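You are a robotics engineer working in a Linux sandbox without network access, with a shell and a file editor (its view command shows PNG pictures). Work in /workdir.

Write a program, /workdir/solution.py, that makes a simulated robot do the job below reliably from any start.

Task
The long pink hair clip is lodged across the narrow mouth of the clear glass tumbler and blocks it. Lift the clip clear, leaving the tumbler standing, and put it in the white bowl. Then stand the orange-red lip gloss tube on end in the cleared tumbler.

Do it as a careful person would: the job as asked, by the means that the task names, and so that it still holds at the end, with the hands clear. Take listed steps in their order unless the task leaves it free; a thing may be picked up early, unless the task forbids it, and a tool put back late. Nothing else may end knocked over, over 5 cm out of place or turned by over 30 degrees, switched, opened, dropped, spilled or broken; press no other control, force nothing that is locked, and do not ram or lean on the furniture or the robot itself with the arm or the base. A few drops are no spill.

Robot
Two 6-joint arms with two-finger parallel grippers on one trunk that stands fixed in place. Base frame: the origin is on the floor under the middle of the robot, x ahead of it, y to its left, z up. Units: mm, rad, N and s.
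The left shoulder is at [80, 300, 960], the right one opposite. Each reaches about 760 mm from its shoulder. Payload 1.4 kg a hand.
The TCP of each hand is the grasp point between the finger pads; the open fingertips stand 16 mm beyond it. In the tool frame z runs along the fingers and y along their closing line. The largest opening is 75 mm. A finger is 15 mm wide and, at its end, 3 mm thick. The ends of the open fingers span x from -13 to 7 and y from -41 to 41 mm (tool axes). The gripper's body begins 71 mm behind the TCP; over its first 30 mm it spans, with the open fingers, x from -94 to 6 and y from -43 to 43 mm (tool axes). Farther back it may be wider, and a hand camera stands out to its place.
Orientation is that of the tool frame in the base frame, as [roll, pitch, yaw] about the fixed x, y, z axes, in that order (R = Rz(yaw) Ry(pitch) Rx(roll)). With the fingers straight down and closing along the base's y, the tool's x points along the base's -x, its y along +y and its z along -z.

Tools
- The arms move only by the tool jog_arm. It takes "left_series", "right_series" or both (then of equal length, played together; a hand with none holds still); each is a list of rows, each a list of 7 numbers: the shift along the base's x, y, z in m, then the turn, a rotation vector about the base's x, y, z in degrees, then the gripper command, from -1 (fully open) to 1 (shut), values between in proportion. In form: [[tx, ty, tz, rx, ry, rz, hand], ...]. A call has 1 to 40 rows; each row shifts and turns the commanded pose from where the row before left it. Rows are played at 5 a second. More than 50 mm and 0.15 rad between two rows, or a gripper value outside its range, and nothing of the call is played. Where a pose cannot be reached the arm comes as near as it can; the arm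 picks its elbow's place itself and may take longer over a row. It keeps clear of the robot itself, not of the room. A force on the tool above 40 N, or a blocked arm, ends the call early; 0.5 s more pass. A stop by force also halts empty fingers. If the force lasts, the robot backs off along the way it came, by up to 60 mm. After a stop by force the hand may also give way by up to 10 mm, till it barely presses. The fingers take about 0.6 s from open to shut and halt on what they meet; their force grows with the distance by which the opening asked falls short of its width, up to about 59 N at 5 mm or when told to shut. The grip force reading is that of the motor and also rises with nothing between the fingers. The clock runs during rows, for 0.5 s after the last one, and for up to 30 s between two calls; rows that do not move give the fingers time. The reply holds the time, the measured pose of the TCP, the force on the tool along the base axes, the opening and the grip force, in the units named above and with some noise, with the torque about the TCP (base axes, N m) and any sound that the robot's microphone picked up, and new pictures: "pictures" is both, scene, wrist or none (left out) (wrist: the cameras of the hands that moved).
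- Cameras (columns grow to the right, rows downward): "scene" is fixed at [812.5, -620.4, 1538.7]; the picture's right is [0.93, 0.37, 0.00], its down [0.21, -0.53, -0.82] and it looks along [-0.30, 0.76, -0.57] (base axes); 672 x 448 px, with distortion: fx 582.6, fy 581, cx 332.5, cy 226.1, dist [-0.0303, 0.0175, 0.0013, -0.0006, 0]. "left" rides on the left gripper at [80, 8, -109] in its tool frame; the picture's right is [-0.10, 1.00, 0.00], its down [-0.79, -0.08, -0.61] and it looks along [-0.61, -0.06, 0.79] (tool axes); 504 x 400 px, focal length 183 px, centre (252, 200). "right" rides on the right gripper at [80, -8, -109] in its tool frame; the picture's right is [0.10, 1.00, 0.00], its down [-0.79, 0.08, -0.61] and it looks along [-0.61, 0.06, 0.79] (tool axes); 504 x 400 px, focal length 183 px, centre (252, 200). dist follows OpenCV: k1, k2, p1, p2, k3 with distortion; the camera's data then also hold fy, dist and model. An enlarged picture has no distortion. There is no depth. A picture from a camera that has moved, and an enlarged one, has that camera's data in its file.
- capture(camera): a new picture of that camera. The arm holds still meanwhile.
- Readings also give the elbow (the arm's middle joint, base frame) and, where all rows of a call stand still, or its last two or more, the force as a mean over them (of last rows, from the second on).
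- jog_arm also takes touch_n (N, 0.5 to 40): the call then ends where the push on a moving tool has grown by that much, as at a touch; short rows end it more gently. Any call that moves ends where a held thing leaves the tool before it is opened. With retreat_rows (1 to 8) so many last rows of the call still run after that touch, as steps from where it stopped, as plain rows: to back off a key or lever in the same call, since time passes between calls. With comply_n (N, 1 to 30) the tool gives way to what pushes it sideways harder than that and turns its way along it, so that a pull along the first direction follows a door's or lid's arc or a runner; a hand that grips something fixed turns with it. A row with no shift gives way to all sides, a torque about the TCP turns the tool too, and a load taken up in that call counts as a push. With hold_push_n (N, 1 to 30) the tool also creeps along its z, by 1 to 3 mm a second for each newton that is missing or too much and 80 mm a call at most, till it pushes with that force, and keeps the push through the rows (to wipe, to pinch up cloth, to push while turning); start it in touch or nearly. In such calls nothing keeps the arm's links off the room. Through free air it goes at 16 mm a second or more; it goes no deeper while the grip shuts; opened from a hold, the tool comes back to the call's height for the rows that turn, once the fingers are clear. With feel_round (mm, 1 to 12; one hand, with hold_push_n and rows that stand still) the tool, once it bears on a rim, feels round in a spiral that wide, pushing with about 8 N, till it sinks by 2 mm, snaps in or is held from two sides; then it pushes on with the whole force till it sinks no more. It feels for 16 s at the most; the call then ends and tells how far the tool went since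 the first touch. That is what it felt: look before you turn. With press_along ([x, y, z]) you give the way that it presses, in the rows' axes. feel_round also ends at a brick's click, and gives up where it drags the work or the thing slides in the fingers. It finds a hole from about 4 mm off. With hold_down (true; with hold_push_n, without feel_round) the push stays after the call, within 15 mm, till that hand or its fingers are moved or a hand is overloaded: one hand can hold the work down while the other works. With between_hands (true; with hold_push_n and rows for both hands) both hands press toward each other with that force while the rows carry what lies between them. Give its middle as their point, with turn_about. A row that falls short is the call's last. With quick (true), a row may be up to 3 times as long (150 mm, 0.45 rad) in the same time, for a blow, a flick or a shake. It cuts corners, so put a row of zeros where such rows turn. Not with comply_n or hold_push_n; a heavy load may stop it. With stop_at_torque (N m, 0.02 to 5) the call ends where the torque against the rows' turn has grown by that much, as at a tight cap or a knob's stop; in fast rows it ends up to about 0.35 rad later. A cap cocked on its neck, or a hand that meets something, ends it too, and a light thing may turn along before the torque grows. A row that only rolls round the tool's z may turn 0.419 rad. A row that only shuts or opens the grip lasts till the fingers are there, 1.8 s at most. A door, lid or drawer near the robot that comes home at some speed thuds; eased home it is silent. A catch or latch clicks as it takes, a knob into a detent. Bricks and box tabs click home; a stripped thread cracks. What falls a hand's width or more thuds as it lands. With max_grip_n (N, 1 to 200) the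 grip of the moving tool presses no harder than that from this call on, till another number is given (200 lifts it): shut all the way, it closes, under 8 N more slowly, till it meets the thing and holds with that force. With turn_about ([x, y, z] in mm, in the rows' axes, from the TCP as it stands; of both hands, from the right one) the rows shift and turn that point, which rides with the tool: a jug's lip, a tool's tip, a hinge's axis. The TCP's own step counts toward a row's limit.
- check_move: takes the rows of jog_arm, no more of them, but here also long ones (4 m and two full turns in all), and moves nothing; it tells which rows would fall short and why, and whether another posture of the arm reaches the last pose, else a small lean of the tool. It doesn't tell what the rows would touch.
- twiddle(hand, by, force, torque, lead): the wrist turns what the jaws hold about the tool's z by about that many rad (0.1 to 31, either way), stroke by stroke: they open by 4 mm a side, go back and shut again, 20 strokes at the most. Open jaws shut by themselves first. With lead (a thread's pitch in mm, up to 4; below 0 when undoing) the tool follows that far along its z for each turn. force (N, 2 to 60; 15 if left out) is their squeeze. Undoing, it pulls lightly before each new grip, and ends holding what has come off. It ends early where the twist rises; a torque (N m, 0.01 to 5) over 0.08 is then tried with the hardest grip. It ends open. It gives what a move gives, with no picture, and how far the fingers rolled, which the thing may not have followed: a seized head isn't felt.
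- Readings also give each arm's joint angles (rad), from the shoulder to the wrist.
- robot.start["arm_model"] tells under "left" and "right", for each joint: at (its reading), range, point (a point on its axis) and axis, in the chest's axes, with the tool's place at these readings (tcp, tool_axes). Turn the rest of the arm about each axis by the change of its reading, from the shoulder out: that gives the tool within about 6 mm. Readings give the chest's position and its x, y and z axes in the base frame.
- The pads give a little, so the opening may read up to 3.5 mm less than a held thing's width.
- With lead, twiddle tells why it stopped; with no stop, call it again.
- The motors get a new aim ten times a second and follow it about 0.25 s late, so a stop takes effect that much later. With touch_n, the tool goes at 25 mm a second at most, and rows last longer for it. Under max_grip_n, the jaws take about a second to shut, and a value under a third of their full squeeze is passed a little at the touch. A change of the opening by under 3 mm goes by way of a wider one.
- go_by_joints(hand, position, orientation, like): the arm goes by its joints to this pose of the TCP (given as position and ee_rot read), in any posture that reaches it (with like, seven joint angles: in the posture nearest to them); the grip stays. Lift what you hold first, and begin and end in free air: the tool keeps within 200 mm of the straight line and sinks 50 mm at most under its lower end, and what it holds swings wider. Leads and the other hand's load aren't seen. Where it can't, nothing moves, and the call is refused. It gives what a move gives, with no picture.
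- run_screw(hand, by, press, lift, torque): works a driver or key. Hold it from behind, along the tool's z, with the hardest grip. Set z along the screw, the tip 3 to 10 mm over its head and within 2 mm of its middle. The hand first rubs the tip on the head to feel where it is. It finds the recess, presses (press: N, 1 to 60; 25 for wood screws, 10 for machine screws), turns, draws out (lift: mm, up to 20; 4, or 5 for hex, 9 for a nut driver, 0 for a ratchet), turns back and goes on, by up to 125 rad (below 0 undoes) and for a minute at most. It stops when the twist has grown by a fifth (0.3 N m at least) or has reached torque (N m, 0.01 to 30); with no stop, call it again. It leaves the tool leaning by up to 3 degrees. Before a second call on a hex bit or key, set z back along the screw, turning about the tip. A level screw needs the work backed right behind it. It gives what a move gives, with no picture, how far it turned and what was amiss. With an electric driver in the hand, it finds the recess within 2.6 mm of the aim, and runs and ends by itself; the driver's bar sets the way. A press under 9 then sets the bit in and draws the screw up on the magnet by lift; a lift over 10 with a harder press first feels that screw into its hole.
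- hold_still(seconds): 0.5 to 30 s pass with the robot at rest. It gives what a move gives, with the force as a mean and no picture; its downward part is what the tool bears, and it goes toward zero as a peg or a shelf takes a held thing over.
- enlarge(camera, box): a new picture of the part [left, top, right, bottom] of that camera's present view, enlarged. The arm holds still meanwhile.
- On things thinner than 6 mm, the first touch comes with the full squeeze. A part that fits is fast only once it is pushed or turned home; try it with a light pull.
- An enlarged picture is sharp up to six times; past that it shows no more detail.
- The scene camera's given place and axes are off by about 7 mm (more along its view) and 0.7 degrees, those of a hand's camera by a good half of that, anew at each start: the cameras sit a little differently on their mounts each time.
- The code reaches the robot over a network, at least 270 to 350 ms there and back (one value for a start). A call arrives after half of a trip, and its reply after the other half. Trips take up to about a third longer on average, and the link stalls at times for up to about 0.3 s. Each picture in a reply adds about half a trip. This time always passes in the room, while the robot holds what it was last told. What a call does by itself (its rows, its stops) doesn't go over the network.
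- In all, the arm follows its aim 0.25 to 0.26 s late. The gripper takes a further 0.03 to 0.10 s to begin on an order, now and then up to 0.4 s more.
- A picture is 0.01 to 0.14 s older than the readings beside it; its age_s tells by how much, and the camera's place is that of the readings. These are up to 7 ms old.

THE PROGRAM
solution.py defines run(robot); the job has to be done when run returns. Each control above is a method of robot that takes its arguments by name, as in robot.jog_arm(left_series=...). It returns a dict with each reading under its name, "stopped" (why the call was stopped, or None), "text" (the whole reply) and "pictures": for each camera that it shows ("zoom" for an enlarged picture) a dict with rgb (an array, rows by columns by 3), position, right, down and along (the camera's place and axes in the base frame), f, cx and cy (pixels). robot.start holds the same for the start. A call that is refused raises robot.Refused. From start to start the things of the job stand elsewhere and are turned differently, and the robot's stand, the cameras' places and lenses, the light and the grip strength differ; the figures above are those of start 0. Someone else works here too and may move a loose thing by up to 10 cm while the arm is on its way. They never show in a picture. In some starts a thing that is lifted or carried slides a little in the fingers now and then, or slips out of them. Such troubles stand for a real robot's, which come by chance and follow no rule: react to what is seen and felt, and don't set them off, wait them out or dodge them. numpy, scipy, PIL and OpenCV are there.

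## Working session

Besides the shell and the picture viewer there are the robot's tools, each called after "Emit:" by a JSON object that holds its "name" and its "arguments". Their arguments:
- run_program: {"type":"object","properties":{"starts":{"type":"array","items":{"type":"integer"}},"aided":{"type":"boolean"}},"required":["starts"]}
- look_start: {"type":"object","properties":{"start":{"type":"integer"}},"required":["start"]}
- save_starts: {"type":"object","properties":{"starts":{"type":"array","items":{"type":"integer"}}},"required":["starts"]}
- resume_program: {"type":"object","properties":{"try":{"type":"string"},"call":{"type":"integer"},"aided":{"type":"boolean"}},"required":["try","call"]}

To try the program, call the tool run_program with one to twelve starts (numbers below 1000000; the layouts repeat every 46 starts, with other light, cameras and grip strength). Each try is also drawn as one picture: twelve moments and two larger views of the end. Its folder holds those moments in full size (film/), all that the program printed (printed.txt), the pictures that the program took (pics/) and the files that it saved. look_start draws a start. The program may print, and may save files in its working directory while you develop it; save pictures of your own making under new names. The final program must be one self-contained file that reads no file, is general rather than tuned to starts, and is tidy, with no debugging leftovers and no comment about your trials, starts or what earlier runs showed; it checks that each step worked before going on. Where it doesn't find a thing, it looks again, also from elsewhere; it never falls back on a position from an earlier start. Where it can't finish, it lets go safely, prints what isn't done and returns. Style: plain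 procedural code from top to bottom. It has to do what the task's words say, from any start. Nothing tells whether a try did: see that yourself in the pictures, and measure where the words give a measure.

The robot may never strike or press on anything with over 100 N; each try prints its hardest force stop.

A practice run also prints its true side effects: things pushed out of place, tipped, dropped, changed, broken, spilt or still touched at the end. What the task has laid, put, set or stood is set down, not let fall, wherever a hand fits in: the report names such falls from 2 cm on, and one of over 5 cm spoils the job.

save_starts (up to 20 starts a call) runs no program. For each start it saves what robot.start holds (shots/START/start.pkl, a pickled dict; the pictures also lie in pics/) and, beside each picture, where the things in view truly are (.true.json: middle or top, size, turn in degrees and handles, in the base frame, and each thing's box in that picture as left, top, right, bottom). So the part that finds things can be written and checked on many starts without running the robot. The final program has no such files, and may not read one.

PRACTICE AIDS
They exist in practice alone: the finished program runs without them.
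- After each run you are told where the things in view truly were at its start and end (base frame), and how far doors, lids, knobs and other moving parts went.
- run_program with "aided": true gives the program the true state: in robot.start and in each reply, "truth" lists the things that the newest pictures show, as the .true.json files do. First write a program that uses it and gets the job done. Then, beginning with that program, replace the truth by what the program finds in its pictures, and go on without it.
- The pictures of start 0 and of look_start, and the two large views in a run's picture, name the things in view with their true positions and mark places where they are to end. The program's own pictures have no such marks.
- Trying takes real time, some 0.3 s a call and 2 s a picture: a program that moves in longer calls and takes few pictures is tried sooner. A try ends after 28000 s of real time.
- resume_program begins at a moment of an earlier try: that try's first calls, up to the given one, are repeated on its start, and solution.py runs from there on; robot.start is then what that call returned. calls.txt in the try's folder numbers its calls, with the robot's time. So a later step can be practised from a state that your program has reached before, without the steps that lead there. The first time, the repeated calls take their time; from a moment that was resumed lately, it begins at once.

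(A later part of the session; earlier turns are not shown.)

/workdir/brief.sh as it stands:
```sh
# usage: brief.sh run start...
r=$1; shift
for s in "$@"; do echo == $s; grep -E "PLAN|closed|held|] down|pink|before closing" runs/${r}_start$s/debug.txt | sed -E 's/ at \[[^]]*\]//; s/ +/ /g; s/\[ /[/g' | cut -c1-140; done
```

Emit:
{"name": "run_program", "arguments": {"starts": [16,62,108,0,59,27,32], "aided": true}}

```text
start 16: the program ran to its end; ended at 328 s after 205 calls; force stops 0; side effects: none; picture: runs/017_start16/film.png
truly, at the start (base frame, mm): banana hair clip middle [775.0, 112.0, 922.0], turned -173.0 degrees; mixing dish middle [702.0, -17.0, 843.0], turned -81.0 degrees; lip gloss tube middle [740.0, -120.0, 850.0], turned -180.0 degrees; tumbler middle [774.0, 117.0, 866.0], turned -173.0 degrees; fitness watch middle [705.0, -275.0, 829.0], turned -120.0 degrees; charging puck middle [703.0, -278.0, 823.0], turned 180.0 degrees; end vanity drawer middle [703.0, 292.0, 687.0], slid to 0.0 (shut 0.0, open 330.0); shallow vanity drawer middle [704.0, -344.0, 687.0], slid to 0.0 (shut 0.0, open 330.0); lip gloss tube cap middle [740.0, -120.0, 890.0], turned -180.0 degrees; watch cord middle [791.0, -334.0, 877.0]; banana hair clip clasp middle [770.0, 114.0, 932.0], turned to -0.0 degrees (shut 0.0, open 100.0); blush case lid middle [826.0, -335.0, 868.0], turned to -0.0 degrees (shut 0.0, open 110.0); blush case middle [826.0, -335.0, 853.0], turned -80.0 degrees; balm tin lid middle [828.0, -334.0, 838.0], turned -120.0 degrees; balm tin middle [828.0, -334.0, 830.0], turned -120.0 degrees; soap bar middle [795.0, -476.0, 834.0], turned -72.0 degrees
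truly, at the end (base frame, mm): banana hair clip middle [694.0, -10.0, 856.0], turned -120.0 degrees; mixing dish middle [703.0, -16.0, 843.0], turned -80.0 degrees; lip gloss tube middle [765.0, 112.0, 862.0], turned -92.0 degrees; tumbler middle [771.0, 113.0, 866.0], turned 180.0 degrees; black hair ribbon middle [303.0, 489.0, 1326.0], its own corners [[267.0, 493.0, 1215.0], [310.0, 487.0, 1208.0], [333.0, 495.0, 1233.0], [285.0, 487.0, 1226.0]], 7% lying open; floral hair ribbon middle [231.0, 487.0, 1316.0], its own corners [[189.0, 493.0, 1187.0], [253.0, 474.0, 1179.0], [274.0, 495.0, 1225.0], [203.0, 484.0, 1215.0]], 7% lying open; fitness watch middle [705.0, -275.0, 829.0], turned -120.0 degrees; sheep figurine middle [565.0, 649.0, 1137.0], turned 0.0 degrees; swab box middle [618.0, 644.0, 1156.0], turned 0.0 degrees; watch cord middle [791.0, -334.0, 877.0]; lip gloss tube cap middle [765.0, 112.0, 902.0], turned -92.0 degrees
truly, parts that move: end vanity drawer slides from 0 (shut) to 330 (open) mm: 0 at the start, 0 to 0 on the way, 0 at the end; shallow vanity drawer slides from 0 (shut) to 330 (open) mm: 0 at the start, 0 to 0 on the way, 0 at the end; banana hair clip clasp turns from 0 (shut) to 100 (open) degrees: -0 at the start, -0 to 0.1 on the way, -0 at the end; blush case lid turns from 0 (shut) to 110 (open) degrees: -0 at the start, -0 to -0 on the way, -0 at the end; hair oil bottle pump slides from 0 (shut) to 12 (open) mm: -0 at the start, -0 to -0 on the way, -0 at the end
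The left arm was stopped: stopped in row 1 (left hand): the held thing left the tool; the commanded pose is now the measured one
The clip has slipped out of the fingers.
The hair clip lies in the bowl and the lip gloss tube stands in the tumbler.

start 62: the program ran to its end; ended at 243 s after 160 calls; force stops 0; side effects: none; picture: runs/017_start62/film.png
truly, at the start (base frame, mm): banana hair clip middle [775.0, 112.0, 922.0], turned -173.0 degrees; mixing dish middle [702.0, -17.0, 843.0], turned -81.0 degrees; lip gloss tube middle [740.0, -120.0, 850.0], turned -180.0 degrees; tumbler middle [774.0, 117.0, 866.0], turned -173.0 degrees; fitness watch middle [705.0, -275.0, 829.0], turned -120.0 degrees; end vanity drawer middle [703.0, 292.0, 687.0], slid to 0.0 (shut 0.0, open 330.0); shallow vanity drawer middle [704.0, -344.0, 687.0], slid to 0.0 (shut 0.0, open 330.0); lip gloss tube cap middle [740.0, -120.0, 890.0], turned -180.0 degrees; watch cord middle [791.0, -334.0, 877.0]; banana hair clip clasp middle [770.0, 114.0, 932.0], turned to -0.0 degrees (shut 0.0, open 100.0); blush case lid middle [826.0, -335.0, 868.0], turned to -0.0 degrees (shut 0.0, open 110.0); blush case middle [826.0, -335.0, 853.0], turned -80.0 degrees; balm tin lid middle [828.0, -334.0, 838.0], turned -120.0 degrees; balm tin middle [828.0, -334.0, 830.0], turned -120.0 degrees; soap bar middle [795.0, -476.0, 834.0], turned -72.0 degrees
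truly, at the end (base frame, mm): banana hair clip middle [718.0, -6.0, 858.0], turned 142.0 degrees; mixing dish middle [699.0, -6.0, 843.0], turned -71.0 degrees; lip gloss tube middle [774.0, 118.0, 862.0], turned -170.0 degrees; tumbler middle [775.0, 117.0, 866.0], turned -171.0 degrees; fitness watch middle [705.0, -275.0, 829.0], turned -120.0 degrees; watch cord middle [791.0, -334.0, 877.0]
truly, parts that move: end vanity drawer slides from 0 (shut) to 330 (open) mm: 0 at the start, 0 to 0 on the way, 0 at the end; shallow vanity drawer slides from 0 (shut) to 330 (open) mm: 0 at the start, 0 to 0 on the way, 0 at the end; banana hair clip clasp turns from 0 (shut) to 100 (open) degrees: -0 at the start, -0 to -0 on the way, -0 at the end; blush case lid turns from 0 (shut) to 110 (open) degrees: -0 at the start, -0 to -0 on the way, -0 at the end; hair oil bottle pump slides from 0 (shut) to 12 (open) mm: -0 at the start, -0 to -0 on the way, -0 at the end
The left arm was stopped: stopped in row 1 (left hand): the held thing left the tool; the commanded pose is now the measured one
The hair clip lies in the bowl and the lip gloss tube stands in the tumbler.

start 108: the program ran to its end; ended at 253 s after 164 calls; force stops 0; side effects: none; picture: runs/017_start108/film.png
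truly, at the start (base frame, mm): banana hair clip middle [775.0, 112.0, 922.0], turned -173.0 degrees; mixing dish middle [702.0, -17.0, 843.0], turned -81.0 degrees; lip gloss tube middle [740.0, -120.0, 850.0], turned -180.0 degrees; tumbler middle [774.0, 117.0, 866.0], turned -173.0 degrees; fitness watch middle [705.0, -275.0, 829.0], turned -120.0 degrees; end vanity drawer middle [703.0, 292.0, 687.0], slid to 0.0 (shut 0.0, open 330.0); shallow vanity drawer middle [704.0, -344.0, 687.0], slid to 0.0 (shut 0.0, open 330.0); lip gloss tube cap middle [740.0, -120.0, 890.0], turned -180.0 degrees; watch cord middle [791.0, -334.0, 877.0]; banana hair clip clasp middle [770.0, 114.0, 932.0], turned to -0.0 degrees (shut 0.0, open 100.0); blush case lid middle [826.0, -335.0, 868.0], turned to -0.0 degrees (shut 0.0, open 110.0); blush case middle [826.0, -335.0, 853.0], turned -80.0 degrees; balm tin lid middle [828.0, -334.0, 838.0], turned -120.0 degrees; balm tin middle [828.0, -334.0, 830.0], turned -120.0 degrees; soap bar middle [795.0, -476.0, 834.0], turned -72.0 degrees
truly, at the end (base frame, mm): banana hair clip middle [717.0, -25.0, 856.0], turned 99.0 degrees; mixing dish middle [702.0, -17.0, 843.0], turned -81.0 degrees; lip gloss tube middle [777.0, 118.0, 862.0], turned -121.0 degrees; tumbler middle [777.0, 119.0, 866.0], turned -168.0 degrees; black hair ribbon middle [303.0, 489.0, 1326.0], its own corners [[267.0, 493.0, 1215.0], [310.0, 487.0, 1208.0], [333.0, 495.0, 1233.0], [285.0, 487.0, 1226.0]], 7% lying open; fitness watch middle [705.0, -275.0, 829.0], turned -120.0 degrees; swab box middle [618.0, 644.0, 1156.0], turned 0.0 degrees; watch cord middle [791.0, -334.0, 877.0]
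truly, parts that move: end vanity drawer slides from 0 (shut) to 330 (open) mm: 0 at the start, 0 to 0 on the way, 0 at the end; shallow vanity drawer slides from 0 (shut) to 330 (open) mm: 0 at the start, 0 to 0 on the way, 0 at the end; banana hair clip clasp turns from 0 (shut) to 100 (open) degrees: -0 at the start, -0 to -0 on the way, -0 at the end; blush case lid turns from 0 (shut) to 110 (open) degrees: -0 at the start, -0 to -0 on the way, -0 at the end; hair oil bottle pump slides from 0 (shut) to 12 (open) mm: -0 at the start, -0 to -0 on the way, -0 at the end
The hair clip lies in the bowl and the lip gloss tube stands in the tumbler.

start 0: the program ran to its end; ended at 245 s after 157 calls; force stops 0; side effects: none; picture: runs/017_start0/film.png
truly, at the start (base frame, mm): banana hair clip middle [720.0, 285.0, 922.0], turned -56.0 degrees; mixing dish middle [586.0, -12.0, 843.0], turned -167.0 degrees; lip gloss tube middle [690.0, -70.0, 850.0], turned -180.0 degrees; tumbler middle [716.0, 282.0, 866.0], turned -56.0 degrees; fitness watch middle [655.0, -225.0, 829.0], turned -120.0 degrees; shallow vanity drawer middle [654.0, -294.0, 687.0], slid to 0.0 (shut 0.0, open 330.0); end vanity drawer middle [653.0, 342.0, 687.0], slid to 0.0 (shut 0.0, open 330.0); banana hair clip clasp middle [721.0, 279.0, 932.0], turned to -0.0 degrees (shut 0.0, open 100.0); watch cord middle [741.0, -284.0, 877.0]; lip gloss tube cap middle [690.0, -70.0, 890.0], turned -180.0 degrees; soap bar middle [745.0, -426.0, 834.0], turned -72.0 degrees; blush case lid middle [776.0, -285.0, 868.0], turned to -0.0 degrees (shut 0.0, open 110.0); blush case middle [776.0, -285.0, 853.0], turned -80.0 degrees; balm tin lid middle [778.0, -284.0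, 838.0], turned -120.0 degrees; balm tin middle [778.0, -284.0, 830.0], turned -120.0 degrees; dark hair ribbon middle [237.0, 655.0, 1053.0], its own corners [[216.0, 639.0, 927.0], [251.0, 641.0, 925.0], [254.0, 682.0, 938.0], [221.0, 668.0, 935.0]], 12% lying open
truly, at the end (base frame, mm): banana hair clip middle [575.0, -9.0, 856.0], turned -110.0 degrees; mixing dish middle [586.0, -12.0, 843.0], turned -166.0 degrees; tumbler middle [716.0, 282.0, 866.0], turned -56.0 degrees; fitness watch middle [655.0, -225.0, 829.0], turned -120.0 degrees; dark hair ribbon middle [237.0, 655.0, 1053.0], its own corners [[216.0, 639.0, 927.0], [251.0, 641.0, 925.0], [254.0, 682.0, 938.0], [221.0, 668.0, 935.0]], 12% lying open; lip gloss tube cap middle [717.0, 283.0, 902.0], turned -170.0 degrees; tiger hair ribbon middle [168.0, 645.0, 1094.0], its own corners [[131.0, 646.0, 1012.0], [193.0, 636.0, 1006.0], [196.0, 637.0, 1022.0], [140.0, 676.0, 1020.0]], 13% lying open; banana hair clip clasp middle [576.0, -15.0, 866.0], turned to -0.0 degrees (shut 0.0, open 100.0); watch cord middle [741.0, -284.0, 877.0]; black hair ribbon middle [253.0, 539.0, 1326.0], its own corners [[217.0, 543.0, 1215.0], [260.0, 537.0, 1208.0], [283.0, 545.0, 1233.0], [235.0, 537.0, 1226.0]], 7% lying open; cat figurine middle [372.0, 698.0, 1152.0], turned 0.0 degrees; floral hair ribbon middle [181.0, 537.0, 1316.0], its own corners [[139.0, 543.0, 1187.0], [203.0, 524.0, 1179.0], [224.0, 545.0, 1225.0], [153.0, 534.0, 1215.0]], 7% lying open; pillar candle middle [322.0, 706.0, 1171.0], turned -180.0 degrees; sheep figurine middle [515.0, 699.0, 1137.0], turned 0.0 degrees; pillar candle middle [274.0, 707.0, 1171.0], turned 180.0 degrees; blush case lid middle [776.0, -285.0, 868.0],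 turned to -0.0 degrees (shut 0.0, open 110.0)
truly, parts that move: shallow vanity drawer slides from 0 (shut) to 330 (open) mm: 0 at the start, 0 to 0 on the way, 0 at the end; end vanity drawer slides from 0 (shut) to 330 (open) mm: 0 at the start, 0 to 0 on the way, 0 at the end; banana hair clip clasp turns from 0 (shut) to 100 (open) degrees: -0 at the start, -0 to -0 on the way, -0 at the end; blush case lid turns from 0 (shut) to 110 (open) degrees: -0 at the start, -0 to -0 on the way, -0 at the end
The hair clip lies in the bowl and the lip gloss tube stands in the tumbler.

start 59: the program ran to its end; ended at 241 s after 163 calls; force stops 0; side effects: none; picture: runs/017_start59/film.png
truly, at the start (base frame, mm): banana hair clip middle [711.0, 210.0, 922.0], turned -11.0 degrees; mixing dish middle [732.0, 76.0, 843.0], turned 30.0 degrees; lip gloss tube middle [740.0, -120.0, 850.0], turned -180.0 degrees; tumbler middle [710.0, 205.0, 866.0], turned -11.0 degrees; fitness watch middle [705.0, -275.0, 829.0], turned -120.0 degrees; charging puck middle [703.0, -278.0, 823.0], turned 180.0 degrees; banana hair clip clasp middle [715.0, 206.0, 932.0], turned to -0.0 degrees (shut 0.0, open 100.0); end vanity drawer middle [703.0, 292.0, 687.0], slid to 0.0 (shut 0.0, open 330.0); shallow vanity drawer middle [704.0, -344.0, 687.0], slid to 0.0 (shut 0.0, open 330.0); lip gloss tube cap middle [740.0, -120.0, 890.0], turned -180.0 degrees; watch cord middle [791.0, -334.0, 877.0]; blush case lid middle [826.0, -335.0, 868.0], turned to -0.0 degrees (shut 0.0, open 110.0); blush case middle [826.0, -335.0, 853.0], turned -80.0 degrees; balm tin lid middle [828.0, -334.0, 838.0], turned -120.0 degrees; balm tin middle [828.0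, -334.0, 830.0], turned -120.0 degrees; soap bar middle [795.0, -476.0, 834.0], turned -72.0 degrees
truly, at the end (base frame, mm): banana hair clip middle [741.0, 67.0, 856.0], turned -138.0 degrees; mixing dish middle [732.0, 74.0, 843.0], turned 26.0 degrees; lip gloss tube middle [712.0, 205.0, 862.0], turned 170.0 degrees; tumbler middle [710.0, 205.0, 866.0], turned -11.0 degrees; lip gloss tube cap middle [712.0, 205.0, 902.0], turned 170.0 degrees; fitness watch middle [705.0, -275.0, 829.0], turned -120.0 degrees; charging puck middle [703.0, -278.0, 823.0], turned 180.0 degrees; watch cord middle [791.0, -334.0, 877.0]
truly, parts that move: banana hair clip clasp turns from 0 (shut) to 100 (open) degrees: -0 at the start, -0 to -0 on the way, -0 at the end; end vanity drawer slides from 0 (shut) to 330 (open) mm: 0 at the start, 0 to 0 on the way, 0 at the end; shallow vanity drawer slides from 0 (shut) to 330 (open) mm: 0 at the start, 0 to 0 on the way, 0 at the end; blush case lid turns from 0 (shut) to 110 (open) degrees: -0 at the start, -0 to -0 on the way, -0 at the end
The hair clip lies in the bowl and the lip gloss tube stands in the tumbler.

start 27: the program ran to its end; ended at 245 s after 164 calls; force stops 0; side effects: none; picture: runs/017_start27/film.png
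truly, at the start (base frame, mm): banana hair clip middle [771.0, 269.0, 922.0], turned 128.0 degrees; mixing dish middle [592.0, -7.0, 843.0], turned 42.0 degrees; lip gloss tube middle [740.0, -70.0, 850.0], turned -180.0 degrees; tumbler middle [775.0, 272.0, 866.0], turned 128.0 degrees; fitness watch middle [705.0, -225.0, 829.0], turned -120.0 degrees; charging puck middle [703.0, -228.0, 823.0], turned 180.0 degrees; shallow vanity drawer middle [704.0, -294.0, 687.0], slid to 0.0 (shut 0.0, open 330.0); end vanity drawer middle [703.0, 342.0, 687.0], slid to 0.0 (shut 0.0, open 330.0); banana hair clip clasp middle [770.0, 274.0, 932.0], turned to -0.0 degrees (shut 0.0, open 100.0); watch cord middle [791.0, -284.0, 877.0]; lip gloss tube cap middle [740.0, -70.0, 890.0], turned -180.0 degrees; soap bar middle [795.0, -426.0, 834.0], turned -72.0 degrees; blush case lid middle [826.0, -285.0, 868.0], turned to -0.0 degrees (shut 0.0, open 110.0); blush case middle [826.0, -285.0, 853.0], turned -80.0 degrees; balm tin lid middle [828.0, -284.0, 838.0], turned -120.0 degrees; balm tin middle [828.0, -284.0, 830.0], turned -120.0 degrees
truly, at the end (base frame, mm): banana hair clip middle [586.0, 5.0, 856.0], turned 43.0 degrees; mixing dish middle [592.0, -7.0, 843.0], turned 43.0 degrees; lip gloss tube middle [773.0, 272.0, 862.0], turned -113.0 degrees; tumbler middle [775.0, 272.0, 866.0], turned 128.0 degrees; fitness watch middle [705.0, -225.0, 829.0], turned -120.0 degrees; charging puck middle [703.0, -228.0, 823.0], turned 180.0 degrees; banana hair clip clasp middle [594.0, 3.0, 864.0], turned to -0.0 degrees (shut 0.0, open 100.0); lip gloss tube cap middle [773.0, 272.0, 902.0], turned -113.0 degrees; watch cord middle [791.0, -284.0, 877.0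]; washcloth middle [142.0, -642.0, 825.0], its own corners [[290.0, -585.0, 823.0], [10.0, -560.0, 823.0], [8.0, -566.0, 829.0], [287.0, -590.0, 829.0]], 53% lying open
truly, parts that move: shallow vanity drawer slides from 0 (shut) to 330 (open) mm: 0 at the start, 0 to 0 on the way, 0 at the end; end vanity drawer slides from 0 (shut) to 330 (open) mm: 0 at the start, 0 to 0 on the way, 0 at the end; banana hair clip clasp turns from 0 (shut) to 100 (open) degrees: -0 at the start, -0 to -0 on the way, -0 at the end; blush case lid turns from 0 (shut) to 110 (open) degrees: -0 at the start, -0 to -0 on the way, -0 at the end
The hair clip lies in the bowl and the lip gloss tube stands in the tumbler.

start 32: the program ran to its end; ended at 301 s after 199 calls; force stops 0; side effects: none; picture: runs/017_start32/film.png
truly, at the start (base frame, mm): banana hair clip middle [739.0, 134.0, 922.0], turned 147.0 degrees; mixing dish middle [572.0, 80.0, 843.0], turned -100.0 degrees; lip gloss tube middle [740.0, -70.0, 850.0], turned -180.0 degrees; tumbler middle [742.0, 138.0, 866.0], turned 147.0 degrees; fitness watch middle [705.0, -225.0, 829.0], turned -120.0 degrees; charging puck middle [703.0, -228.0, 823.0], turned 180.0 degrees; shallow vanity drawer middle [704.0, -294.0, 687.0], slid to 0.0 (shut 0.0, open 330.0); end vanity drawer middle [703.0, 342.0, 687.0], slid to 0.0 (shut 0.0, open 330.0); banana hair clip clasp middle [737.0, 139.0, 932.0], turned to -0.0 degrees (shut 0.0, open 100.0); watch cord middle [791.0, -284.0, 877.0]; dark hair ribbon middle [287.0, 655.0, 1053.0], its own corners [[266.0, 639.0, 927.0], [301.0, 641.0, 925.0], [304.0, 682.0, 938.0], [271.0, 668.0, 935.0]], 12% lying open; lip gloss tube cap middle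 [740.0, -70.0, 890.0], turned -180.0 degrees; soap bar middle [795.0, -426.0, 834.0], turned -72.0 degrees; blush case lid middle [826.0, -285.0, 868.0], turned to -0.0 degrees (shut 0.0, open 110.0); blush case middle [826.0, -285.0, 853.0], turned -80.0 degrees; balm tin lid middle [828.0, -284.0, 838.0], turned -120.0 degrees
truly, at the end (base frame, mm): banana hair clip middle [561.0, 86.0, 856.0], turned 74.0 degrees; mixing dish middle [572.0, 80.0, 843.0], turned -100.0 degrees; tumbler middle [742.0, 138.0, 866.0], turned 147.0 degrees; banana hair clip clasp middle [569.0, 88.0, 864.0], turned to -0.0 degrees (shut 0.0, open 100.0); dark hair ribbon middle [287.0, 655.0, 1053.0], its own corners [[266.0, 639.0, 927.0], [301.0, 641.0, 925.0], [304.0, 682.0, 938.0], [271.0, 668.0, 935.0]], 12% lying open; tiger hair ribbon middle [218.0, 645.0, 1094.0], its own corners [[181.0, 646.0, 1012.0], [243.0, 636.0, 1006.0], [246.0, 637.0, 1022.0], [190.0, 676.0, 1020.0]], 13% lying open; black hair ribbon middle [303.0, 539.0, 1326.0], its own corners [[267.0, 543.0, 1215.0], [310.0, 537.0, 1208.0], [333.0, 545.0, 1233.0], [285.0, 537.0, 1226.0]], 7% lying open; floral hair ribbon middle [231.0, 537.0, 1316.0], its own corners [[189.0, 543.0, 1187.0], [253.0, 524.0, 1179.0], [274.0, 545.0, 1225.0], [203.0, 534.0, 1215.0]], 7% lying open; fitness watch middle [705.0, -225.0, 829.0], turned -120.0 degrees; charging puck middle [703.0, -228.0, 823.0], turned 180.0 degrees; cat figurine middle [422.0, 698.0, 1152.0], turned 0.0 degrees; lip gloss tube cap middle [738.0, 143.0, 902.0], turned -132.0 degrees; pillar candle middle [372.0, 706.0, 1171.0], turned -180.0 degrees; pillar candle middle [324.0, 707.0, 1171.0], turned 180.0 degrees; rose hair ribbon middle [153.0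, 540.0, 1301.0], its own corners [[107.0, 545.0, 1154.0], [168.0, 534.0, 1144.0], [200.0, 558.0, 1205.0], [136.0, 537.0, 1188.0]], 7% lying open; washcloth middle [142.0, -642.0, 825.0], its own corners [[290.0, -585.0, 823.0], [10.0, -560.0, 823.0], [8.0, -566.0, 829.0], [287.0, -590.0, 829.0]], 53% lying open
truly, parts that move: shallow vanity drawer slides from 0 (shut) to 330 (open) mm: 0 at the start, 0 to 0 on the way, 0 at the end; end vanity drawer slides from 0 (shut) to 330 (open) mm: 0 at the start, 0 to 0 on the way, 0 at the end; banana hair clip clasp turns from 0 (shut) to 100 (open) degrees: -0 at the start, -0 to -0 on the way, -0 at the end; blush case lid turns from 0 (shut) to 110 (open) degrees: -0 at the start, -0 to -0 on the way, -0 at the end; hair oil bottle pump slides from 0 (shut) to 12 (open) mm: -0 at the start, -0 to -0 on the way, -0 at the end
The left arm was stopped: stopped in row 7 (left hand): the held thing left the tool; the commanded pose is now the measured one
The tube has slipped out of the fingers.
The hair clip lies in the bowl and the lip gloss tube stands in the tumbler.
```

```bash
cd /workdir; for s in 16 62 108; do bash brief.sh 017 $s | sed '/PLAN tube/,$d'; done; bash brief.sh 017 32 | sed -n '/PLAN tube left/,$p'; grep -n "left the" runs/017_start*/calls.txt | cut -c1-120
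```

```text
== 16
[9 6s] PLAN clip left bowl 20.89 open 68 [13. 22. 19.] tilt 81 side 59 bend 40 | tilt 71 side 23 bend 29 [703. -33. 862.] [42. 40.]
[16 21s] PLAN clip left bowl 20.15 open 68 [13. 22. 19.] tilt 81 side 59 bend 44 | tilt 71 side 23 bend 32 [699. -35. 861.] [42. 40.]
[27 39s] before closing 14 lean 0.0 err [-8. 0.3 -1.2] true tilt 0 foot 912.0 dyaw 5 off goal [0.8 0.5 0.6] [0.2 -0.2 0.1]
[28 43s] closed 30.30 0.10
[39 59s] pink share left 0.00 lean 0.4 err [-11.3 -12.2 31.6] true tilt 0 foot 912.0 dyaw -8
[42 62s] PLAN clip left bowl 29.40 open 46 [9. -11. 21.] tilt 65 side 53 bend 26 | tilt 48 side -48 bend 29 [691. -33. 865.] [48. -31.]
[47 85s] PLAN clip left bowl 20.30 open 43 [4. -40. 4.] tilt 80 side -22 bend 20 | tilt 59 side 0 bend 45 [685. -13. 863.] [0. -31.]
[61 109s] before closing 27 lean 0.0 err [-2.4 -7.4 -0.7] true tilt 0 foot 912.0 dyaw -0 off goal [-2. 0.2 -5.7] [-0. 1.1 -0.2]
[62 112s] closed 20.10 21.80
[67 119s] held 28 0.64 w 20.10 moved [-10.4 -9.3 4.3] [0. -16.8 19.3] lean 6.6 err [-4.6 -1.4 4.3] true tilt 6 foot 925.0 dyaw 3
[69 123s] held 29 0.60 w 20.10 moved [-0.2 -0.1 0.2] [0.3 -0.2 -0.2] lean 6.9 err [-4.6 -0.8 4.6] true tilt 6 foot 925.0 dyaw 3
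[73 131s] held 31 0.62 w 20.10 moved [-1.7 -0. 13.2] [-0.7 11.1 0.4] lean 35.2 err [3.1 -8.2 -0.9] true tilt 35 foot 920.0 dyaw -0
[89 151s] down 33 lean 33.9 err [1.4 -8. -2.5] true tilt 33 foot 825.0 dyaw -1 off goal [-0. -1.6 -1.6] [-0.1 -0.1 -0.1]
[99 164s] pink share left 0.28 lean 33.9 err [-4.8 -6.9 0.5] true tilt 30 foot 824.0 dyaw -8
== 62
[9 6s] PLAN clip left bowl 18.97 open 68 [13. 22. 19.] tilt 81 side 59 bend 42 | tilt 71 side 23 bend 32 [691. -45. 862.] [42. 40.]
[16 21s] PLAN clip left bowl 19.89 open 68 [13. 22. 19.] tilt 81 side 59 bend 42 | tilt 71 side 23 bend 32 [696. -39. 861.] [42. 40.]
[27 39s] before closing 14 lean 0.0 err [-8.4 -5. -0.5] true tilt 0 foot 912.0 dyaw 5 off goal [0.7 -0.5 0.6] [-0. 0. -0.2]
[28 44s] closed 18.30 21.90
[33 51s] held 15 0.33 w 11.50 moved [0. 0. 0.] [0. 0. 0.] lean 31.5 err [-17.4 -32. -1.9] true tilt 56 foot 908.0 dyaw 6
[35 55s] held 16 0.18 w 11.50 moved [0. 0. 0.] [0. 0. 0.] lean 31.5 err [-17.6 -30.7 -2.4] true tilt 56 foot 908.0 dyaw 6
[40 62s] held 21 0.25 w 11.40 moved [0. 0. 0.] [0. 0. 0.] lean 66.9 err [-19.9 -28.6 13.3] true tilt 90 foot 920.0 dyaw 12
[51 78s] down 24 lean 67.4 err [-9.6 -28.4 10.6] true tilt 96 foot 822.0 dyaw 17 off goal [7.1 -0.9 5.1] [-0.6 -0.9 0.2]
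[60 90s] pink share left 0.35 lean 67.4 err [-9.1 -26.2 11.6] true tilt 98 foot 822.0 dyaw 20
== 108
[9 6s] PLAN clip left bowl 18.91 open 46 [9. -11. 21.] tilt 60 side 53 bend 33 | tilt 57 side 0 bend 26 [689. -28. 858.] [0. 22.]
[16 21s] PLAN clip left bowl 19.88 open 68 [13. 22. 19.] tilt 81 side 59 bend 45 | tilt 71 side 23 bend 35 [694. -36. 861.] [42. 40.]
[27 41s] before closing 14 lean 0.0 err [-10.7 -1.9 -1.6] true tilt 0 foot 912.0 dyaw 5 off goal [0.6 1. -0.2] [0.4 -0. 0.3]
[28 45s] closed 23.90 22.30
[33 53s] held 15 0.35 w 21.10 moved [0. 0. 0.] [0. 0. 0.] lean 0.6 err [-13.7 -9.9 -11. ] true tilt 34 foot 933.0 dyaw -6
[38 61s] held 19 0.22 w 19.80 moved [0. 0. 0.] [0. 0. 0.] lean 35.6 err [-20.1 -12. -2.4] true tilt 68 foot 929.0 dyaw -3
[42 66s] held 22 0.24 w 19.80 moved [0. 0. 0.] [0. 0. 0.] lean 36.8 err [-20.1 -11. -1.4] true tilt 69 foot 900.0 dyaw -3
[53 82s] down 25 lean 36.2 err [-19.5 -9.6 -2.2] true tilt 68 foot 824.0 dyaw -3 off goal [1.3 -0.9 1.6] [-0.4 -0.7 -0.1]
[62 93s] pink share left 0.56 lean 36.2 err [-22.5 -8. 8.8] true tilt 115 foot 819.0 dyaw 69
[108 161s] PLAN tube left tumbler 1.41 open 54 [0. -1. 91.] tilt 75 side 0 bend 31 | tilt 75 side 0 bend 48 [747. 142. 833.] [0. 0.]
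[113 174s] PLAN tube left tumbler 1.31 open 52 [0. -1. 91.] tilt 75 side 0 bend 30 | tilt 75 side 0 bend 47 [748. 142. 832.] [0. 0.]
[123 188s] before closing 45 lean 0.0 err [11.4 3.7 2.5] true tilt 0 foot 820.0 off goal [0.9 -0.2 0.8] [-0. -0.1 0.2]
[124 191s] closed 25.10 26.40
[128 196s] held 48 0.92 w 25.00 moved [21.1 -0.4 10.5] [0. 0. 0.] lean 0.8 err [10.3 4.7 5.2] true tilt 5 foot 823.0
[145 221s] PLAN tube left tumbler 1.41 open 53 [1. -1. 91.] tilt 75 side 0 bend 29 | tilt 75 side 0 bend 46 [750. 144. 832.] [0. 0.]
[149 229s] PLAN tube left tumbler 1.49 open 53 [1. -1. 91.] tilt 75 side 0 bend 28 | tilt 75 side 0 bend 47 [750. 144. 832.] [0. 0.]
[159 244s] before closing 61 lean 0.0 err [11.9 2.7 1.8] true tilt 0 foot 820.0 off goal [-0.8 -0. 0.1] [-0.1 -0.1 0.1]
[160 246s] closed 25.00 27.10
[164 252s] held 64 0.95 w 25.40 moved [6. -0.8 6.7] [0. 0. 0.] lean 0.4 err [10.6 4.9 2.4] true tilt 4 foot 847.0
[168 258s] held 68 0.94 w 25.40 moved [0.1 -0.2 0.1] [0. 0. 0.] lean 2.0 err [8.7 7.9 -0.7] true tilt 6 foot 984.0
[169 258s] held 69 0.89 w 25.40 moved [-0.9 -0.9 2. ] [0.4 -4.1 -1.6] lean 6.4 err [12.7 4.2 -0. ] true tilt 6 foot 984.0
[187 281s] down 71 lean 0.1 err [12.9 1.3 -1.2] true tilt 0 foot 832.0 off goal [0.8 -0.3 -1.3] [-0.1 0. -0.2]
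[199 300s] pink share scene 0.71 lean 21.4 err [10.4 -1.8 7.1] true tilt 31 foot 824.0 dyaw -4
```

```bash
cd /workdir && ls && wc -l src/*.py && cat src/60_plan.py
```

```text
ana.py
brief.sh
build.py
c1.py
c2.py
c3.py
c4.py
c5.py
clipset.pkl
cs.py
dev
ed.py
errfit.py
fits.py
kin.py
mkset.py
mont.py
pics
proto.py
reach.py
replay.py
replay2.py
replay3.py
runs
shots
solution.py
src
src_016
start0
steps.py
t1.py
t10.py
t11.py
t2.py
t3.py
t4.py
t5.py
t6.py
t7.py
t8.py
t9.py
tab.py
tr.py
v
vlib.py
wt.py
wt2.py
wt3.py
   22 src/10_head.py
  106 src/20_geom.py
  397 src/30_vision.py
   68 src/35_search.py
  254 src/40_arm.py
  167 src/50_look.py
  207 src/55_find.py
  235 src/60_plan.py
  353 src/70_act.py
 1809 total
# ---------------------------------------------------------------- planning

APPROACH = 78.0


def straddle(name, around, pitch, skew, flip, along, bite):
    """Tool poses in a thing's frame with a finger on each side of it, and its width between them.

    The fingers come from the side given by around, lean along the thing by pitch, stand askew to
    it by skew, meet it at the place along its length and reach past its middle line by bite.
    """
    frame = turn("YZ", np.column_stack([around, skew]))
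    rotation = turn("x", pitch[:, None]) @ pointing(90 + flip, 0)
    overhang = -(rotation[:, 2] @ finger([15.5]).T).min(1)
    position = np.outer(along, (0, 1, 0)) + frame[..., 2] * (overhang - bite)[:, None]
    lengthwise = make_pose(MIDDLES[name]) if name == "clip" else make_pose(rotation=turn("x", 90))
    poses = lengthwise @ make_pose(position, frame @ rotation)
    x, y, z = np.moveaxis(place(np.linalg.inv(poses), SOLIDS[name]), -1, 0)
    between = np.where((x < 12) & (z < 20) & (x > z - 45), y, 0)
    low, high = between.min(1), between.max(1)
    return shifted(poses, poses[:, :3, 1] * ((low + high) / 2)[:, None]), high - low


def clip_grips():
    """Grips on the clip. They reach well past its plate: held by its combs alone, it falls open."""
    def plate_edge(around):
        return np.maximum(14 * np.cos(np.radians(around)) - 11 * abs(np.sin(np.radians(around))), 0)

    common = (np.arange(-85, 86, 10), (0, 180), (-22, -11, 0, 11, 22))
    from_above = grid(np.arange(-52.5, 53, 7.5), np.arange(-21, 22, 7), (14, 9), *common)
    at_full_stretch = grid((-60, -52.5, 52.5, 60), (-7, 0, 7), [5], *common)
    on_the_counter = grid([0], [0], [-1], *common)
    from_a_side = grid(np.add.outer((90, 270), np.arange(-20, 21, 10)).ravel(), np.arange(-24, 25, 12),
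                       (3, 9), *common)
    from_below = grid((160, 180, 200), [0], (8, 14), *common)
    options = np.vstack([from_above, at_full_stretch, on_the_counter, from_a_side, from_below])
    around, skew, past, pitch, flip, along = options.T
    squared = np.where(around <= 60, 0, np.round(around / 90) * 90)
    # Pads that meet the plate's edge and the top of the clasp wedge the clip instead of squaring it.
    wedging = np.interp(around - squared, (-45, -30, 45, 55), (1, 0, 0, 1))
    poses, width = straddle("clip", around, pitch, skew, flip, along, plate_edge(around) + past)
    holds, _ = straddle("clip", squared, pitch, 0 * skew, flip, along, plate_edge(squared) + past)
    cost = (((around - squared) / 22) ** 2 + (skew / 12) ** 2 + (along / 16) ** 2 + (pitch / 70) ** 6
            + (14 - past) / 3.5 + 3 * (around > 60) + 5 * wedging)
    grips = {"pose": poses, "hold": holds, "cost": cost, "least width": np.where(past > 0, 17.5, 14),
             "opening": width + 22 - np.minimum(abs(around - squared), 45) / 4}
    return {key: np.concatenate([grips[key], more]) for key, more in clip_pinches().items()}


def clip_pinches():
    """Grips with the fingertips on one end of the clip's plate, should it stand in the tumbler."""
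    options = grid((-24, -12, 0, 12, 24), (-24, -12, 0, 12, 24), np.arange(0, 360, 10), (0, 180),
                   (-39, -32, 32, 39))
    options = options[np.sin(np.radians(options[:, 2])) * options[:, 4] <= 0]
    around, skew, _, flip, along = options.T
    poses, holds = (make_pose(np.outer(along, (0, 1, 0)) + UP * 3.5,
                              turn("YZX", options[:, :3] * kept) @ pointing(90 + flip, 0))
                    @ make_pose((1, 0, -8.5)) for kept in ((1, 1, 1), (0, 0, 1)))
    askew = np.hypot(around, skew)
    return {"pose": poses, "hold": holds, "cost": abs(along) / 4 + (askew / 14) ** 2,
            "least width": np.full(len(options), 17.5), "opening": 35 + askew / 4}


def tube_grips():
    """Grips on the tube, best on its upper half with some length to spare should it slide down."""
    usual = grid(np.arange(0, 360, 10), np.arange(-60, 61, 5), [0], (0, 180),
                 (66, 76, 84, 91, 98), (4, 9, 17))
    lying_far_out = grid(np.arange(0, 360, 10), np.arange(-70, 71, 7), (-36, -18, 0, 18, 36), (0, 180),
                         (12, 60, 104), [4])
    options = np.vstack([usual, lying_far_out])
    makeshift = np.arange(len(options)) >= len(usual)
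    poses, width = straddle("tube", *options.T)
    holds, _ = straddle("tube", *(options * (1, 1, 0, 1, 1, 1)).T)
    _, pitch, skew, _, along, bite = options.T
    cost = (abs(along - 82) / 12 + ((17 - bite) / 6) ** 2 + abs(pitch + 35) / 60
            + (skew / 18) ** 2 + 6 * makeshift)
    opening = width + np.where(makeshift, 12, 26)
    return {"pose": poses, "hold": holds, "opening": opening, "least width": np.full(len(options), 19.5),
            "cost": np.where(opening > WIDEST, np.inf, cost)}


def way_out(poses):
    """The direction in which open fingers leave a thing: back and up, between their pads."""
    x, z = np.minimum(poses[..., 2, 0], 0), np.minimum(poses[..., 2, 2] - 0.6, -0.1)
    way = poses[..., :3, 0] * x[..., None] + poses[..., :3, 2] * z[..., None]
    return way / length(way)[..., None]


def hoist_for(job, name, pose):
    """How far a thing has to rise from this pose to be clear of what is round it."""
    vessel = in_vessel(job, name, pose)
    if vessel is None:
        return 35.0
    return middle_of(job, vessel)[2] + 22 - place(pose, SOLIDS[name])[:, 2].min()


def station_cost(job, hand, name, poses, openings, hoists, base):
    """Base plus the cost of taking or leaving a thing with the tool at each of these poses."""
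    openings, hoists, cost = (np.broadcast_to(each, poses.shape[:-2]).astype(float)
                              for each in (openings, hoists, base))

    def on_the_way(some):
        raised = shifted(poses[some], np.outer(hoists[some], UP))
        backed = shifted(poses[some], APPROACH * way_out(poses[some]))
        return (strain(hand, raised) + posture_cost(job, hand, backed)) / 2

    def fingers(some):
        points = place(poses[some], finger_pair(FINGER_POINTS, openings[some]))
        barred = through_a_wall(job, np.stack(np.split(points, 2, -2))).any(0)
        return (7 * shortfall(gap(job, points, (name, "counter")), 8, -1.2)
                + shortfall(points[..., 2].min(-1) - COUNTER, 3, 0) + np.where(barred, np.inf, 0))

    for extra in (lambda some: posture_cost(job, hand, poses[some]), on_the_way, fingers):
        left = np.argwhere(np.isfinite(cost))
        for some in np.array_split(left, len(left) // 3000 + 1):
            cost[tuple(some.T)] += extra(tuple(some.T))
    return cost


def turned_round(poses, name, spots, step):
    """The poses with their middles over each of the spots, turned about the vertical in steps."""
    centred = shifted(poses, -place(poses, MIDDLES[name]) * (1, 1, 0))
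    frames = make_pose(np.asarray(spots)[:, None] * (1, 1, 0),
                       turn("z", np.arange(0, 360, step)[:, None]))
    return (frames.reshape(-1, 4, 4) @ centred[:, None]).reshape(-1, 4, 4)


def bowl_rests():
    """Poses of the clip slanting into a bowl at the origin, one end over the rim, or just above that."""
    (radii, heights), half = WALLS["bowl"][0].T, WALLS["bowl"][1]
    rests = []
    for slant, roll in grid((-40, -31, -22, -12, 12, 22, 31, 40), (-90, -60, -30, -15, 0, 15, 30, 60, 90)):
        rotation = turn("XY", (slant, roll))
        offsets = grid(np.arange(-8, 9, 2), [8 * np.sign(slant)], [0])
        points = (SOLIDS["clip"] - MIDDLES["clip"]) @ rotation.T + offsets[:, None]
        radius = length(points[..., :2])
        under = np.where(radius < BOWL_RADIUS + 2, np.interp(radius + half, radii, heights) + half, 0)
        needed = (under - points[..., 2]).max(1)
        middle = offsets[needed.argmin()] + UP * needed.min()
        rests += [make_pose(middle + UP * above - rotation @ MIDDLES["clip"], rotation)
                  for above in (0, 7, 14)]
    return np.array(rests)


def final_poses(job, name):
    """Poses in which the clip may be left in the bowl, or the tube in the tumbler, with costs."""
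    vessel = job["things"][GOALS[name]][:3, 3]
    if name == "tube":
        rests = make_pose(UP * TUMBLER_FLOOR)[None]
    else:
        rests = bowl_rests()
    poses = (make_pose(vessel, turn("z", np.arange(0, 360, 10)[:, None])) @ rests[:, None])
    poses = poses.reshape(-1, 4, 4)
    height = place(poses, MIDDLES[name])[:, 2]
    fall = height - height.min()
    return poses, fall / 5 + np.maximum(fall - 17, 0) + 2 * abs(poses[:, 2, 0])


def hoists_for(job, name, poses):
    return np.array([hoist_for(job, name, pose) for pose in poses])


def nearest_hand(job, name):
    return min(SIDES, key=lambda hand: length(middle_of(job, name) - arm_base(hand)))


def plan_transfer(job, name, start, targets, target_costs):
    """The cheapest hand, grip and target for carrying a thing from one pose to one of several."""
    grips, hoists = job["grips"][name], hoists_for(job, name, targets)
    costs, best = grips["cost"], {"cost": np.inf, "hand": nearest_hand(job, name)}
    if in_vessel(job, name, start):
        fingers = place(start @ grips["pose"], finger_pair(finger((15.5, 6, -4)), grips["opening"]))
        costs = np.where(through_a_wall(job, fingers - UP * 7), np.inf, costs)
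    for hand in SIDES:
        taking = station_cost(job, hand, name, start @ grips["pose"], grips["opening"],
                              hoist_for(job, name, start), costs)
        order = np.argsort(taking)[:np.isfinite(taking).sum()]
        order = order[np.sort(np.unique(grips["hold"][order].round(2), True, axis=0)[1])]
        for some in np.array_split(order, len(order) // 20 + 1):
            base = taking[some, None] + target_costs
            total = station_cost(job, hand, name, targets @ grips["hold"][some, None], 44, hoists,
                                 np.where(base < best["cost"], base, np.inf))
            if total.min(initial=np.inf) < best["cost"]:
                row, column = np.unravel_index(total.argmin(), total.shape)
                best = {key: values[some[row]] for key, values in grips.items()}
                best.update(cost=total.min(), hand=hand, target=targets[column])
    return best


def counter_poses(job, name, start, anyhow=False):
    """Poses in which a thing may be left on bare counter for a new grip, with costs."""
    spots = grid(np.arange(560, 690, 32), np.arange(-160, 360, 40), [COUNTER])
    view = scene_view(job)
    pixels = project(view, spots[:, None] + grid(np.arange(-40, 41, 10), np.arange(-40, 41, 10), [0]))
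    bare = (sample(view["saturation"], pixels) < 0.2) & (abs(sample(view["value"], pixels) - 1) < 0.5)
    tips = grid((0, -20, 20), (0, -45, 45, -90, 90)) if name == "clip" else grid((0, 90), (0,))
    ways = np.concatenate([make_pose(rotation=turn("XY", tips if anyhow else [(0, 0)])), [start]])
    ways = ways[:len(ways) - (support_of(name, start) is not None)]
    ways = shifted(ways, np.outer(COUNTER - place(ways, SOLIDS[name])[..., 2].min(-1), UP))
    poses = turned_round(ways, name, spots, 20)
    costs = np.tile(np.repeat(5 * (1 - bare.mean(1)) + length(spots - start[:3, 3]) / 250, 18), len(ways))
    costs += 3 * shortfall(gap(job, place(poses, SOLIDS[name]), (name, "counter")), 70, 25)
    return poses[np.isfinite(costs)], costs[np.isfinite(costs)]


def onward_costs(job, name, poses):
    """About what it costs to carry a thing to its vessel from each of these poses on the counter."""
    some = np.flatnonzero(job["grips"][name]["cost"] < 10)[::11 if name == "tube" else 31]
    grips = {key: values[some] for key, values in job["grips"][name].items()}
    finals, final_costs = (each[::1 if name == "tube" else 7] for each in final_poses(job, name))
    least = np.full(len(poses), np.inf)
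    for hand in SIDES:
        leaving = station_cost(job, hand, name, finals @ grips["hold"][:, None], 44,
                               hoists_for(job, name, finals), final_costs).min(1) + grips["cost"]
        for index in np.flatnonzero(np.isfinite(leaving)):
            base = np.where(leaving[index] < least, leaving[index], np.inf)
            least = np.minimum(least, station_cost(job, hand, name, poses @ grips["pose"][index],
                                                   grips["opening"][index], 35, base))
    return least


def plan_move(job, name):
    """How to get a thing into its vessel: at once or, where that is hard, by way of the counter."""
    start = job["things"][name]
    plan = dict(plan_transfer(job, name, start, *final_poses(job, name)), vessel=GOALS[name])
    if plan["cost"] > (5 if name == "tube" else 25):
        poses, costs = counter_poses(job, name, start)
        costs = costs + onward_costs(job, name, poses) + 2.5
        places = poses[np.isfinite(costs)], costs[np.isfinite(costs)]
        relay = dict(plan_transfer(job, name, start, *places), vessel=None, places=places)
        plan = min(plan, relay, key=lambda each: each["cost"])
    debug_plan(job, name, plan)  # DEBUG
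    return plan
```

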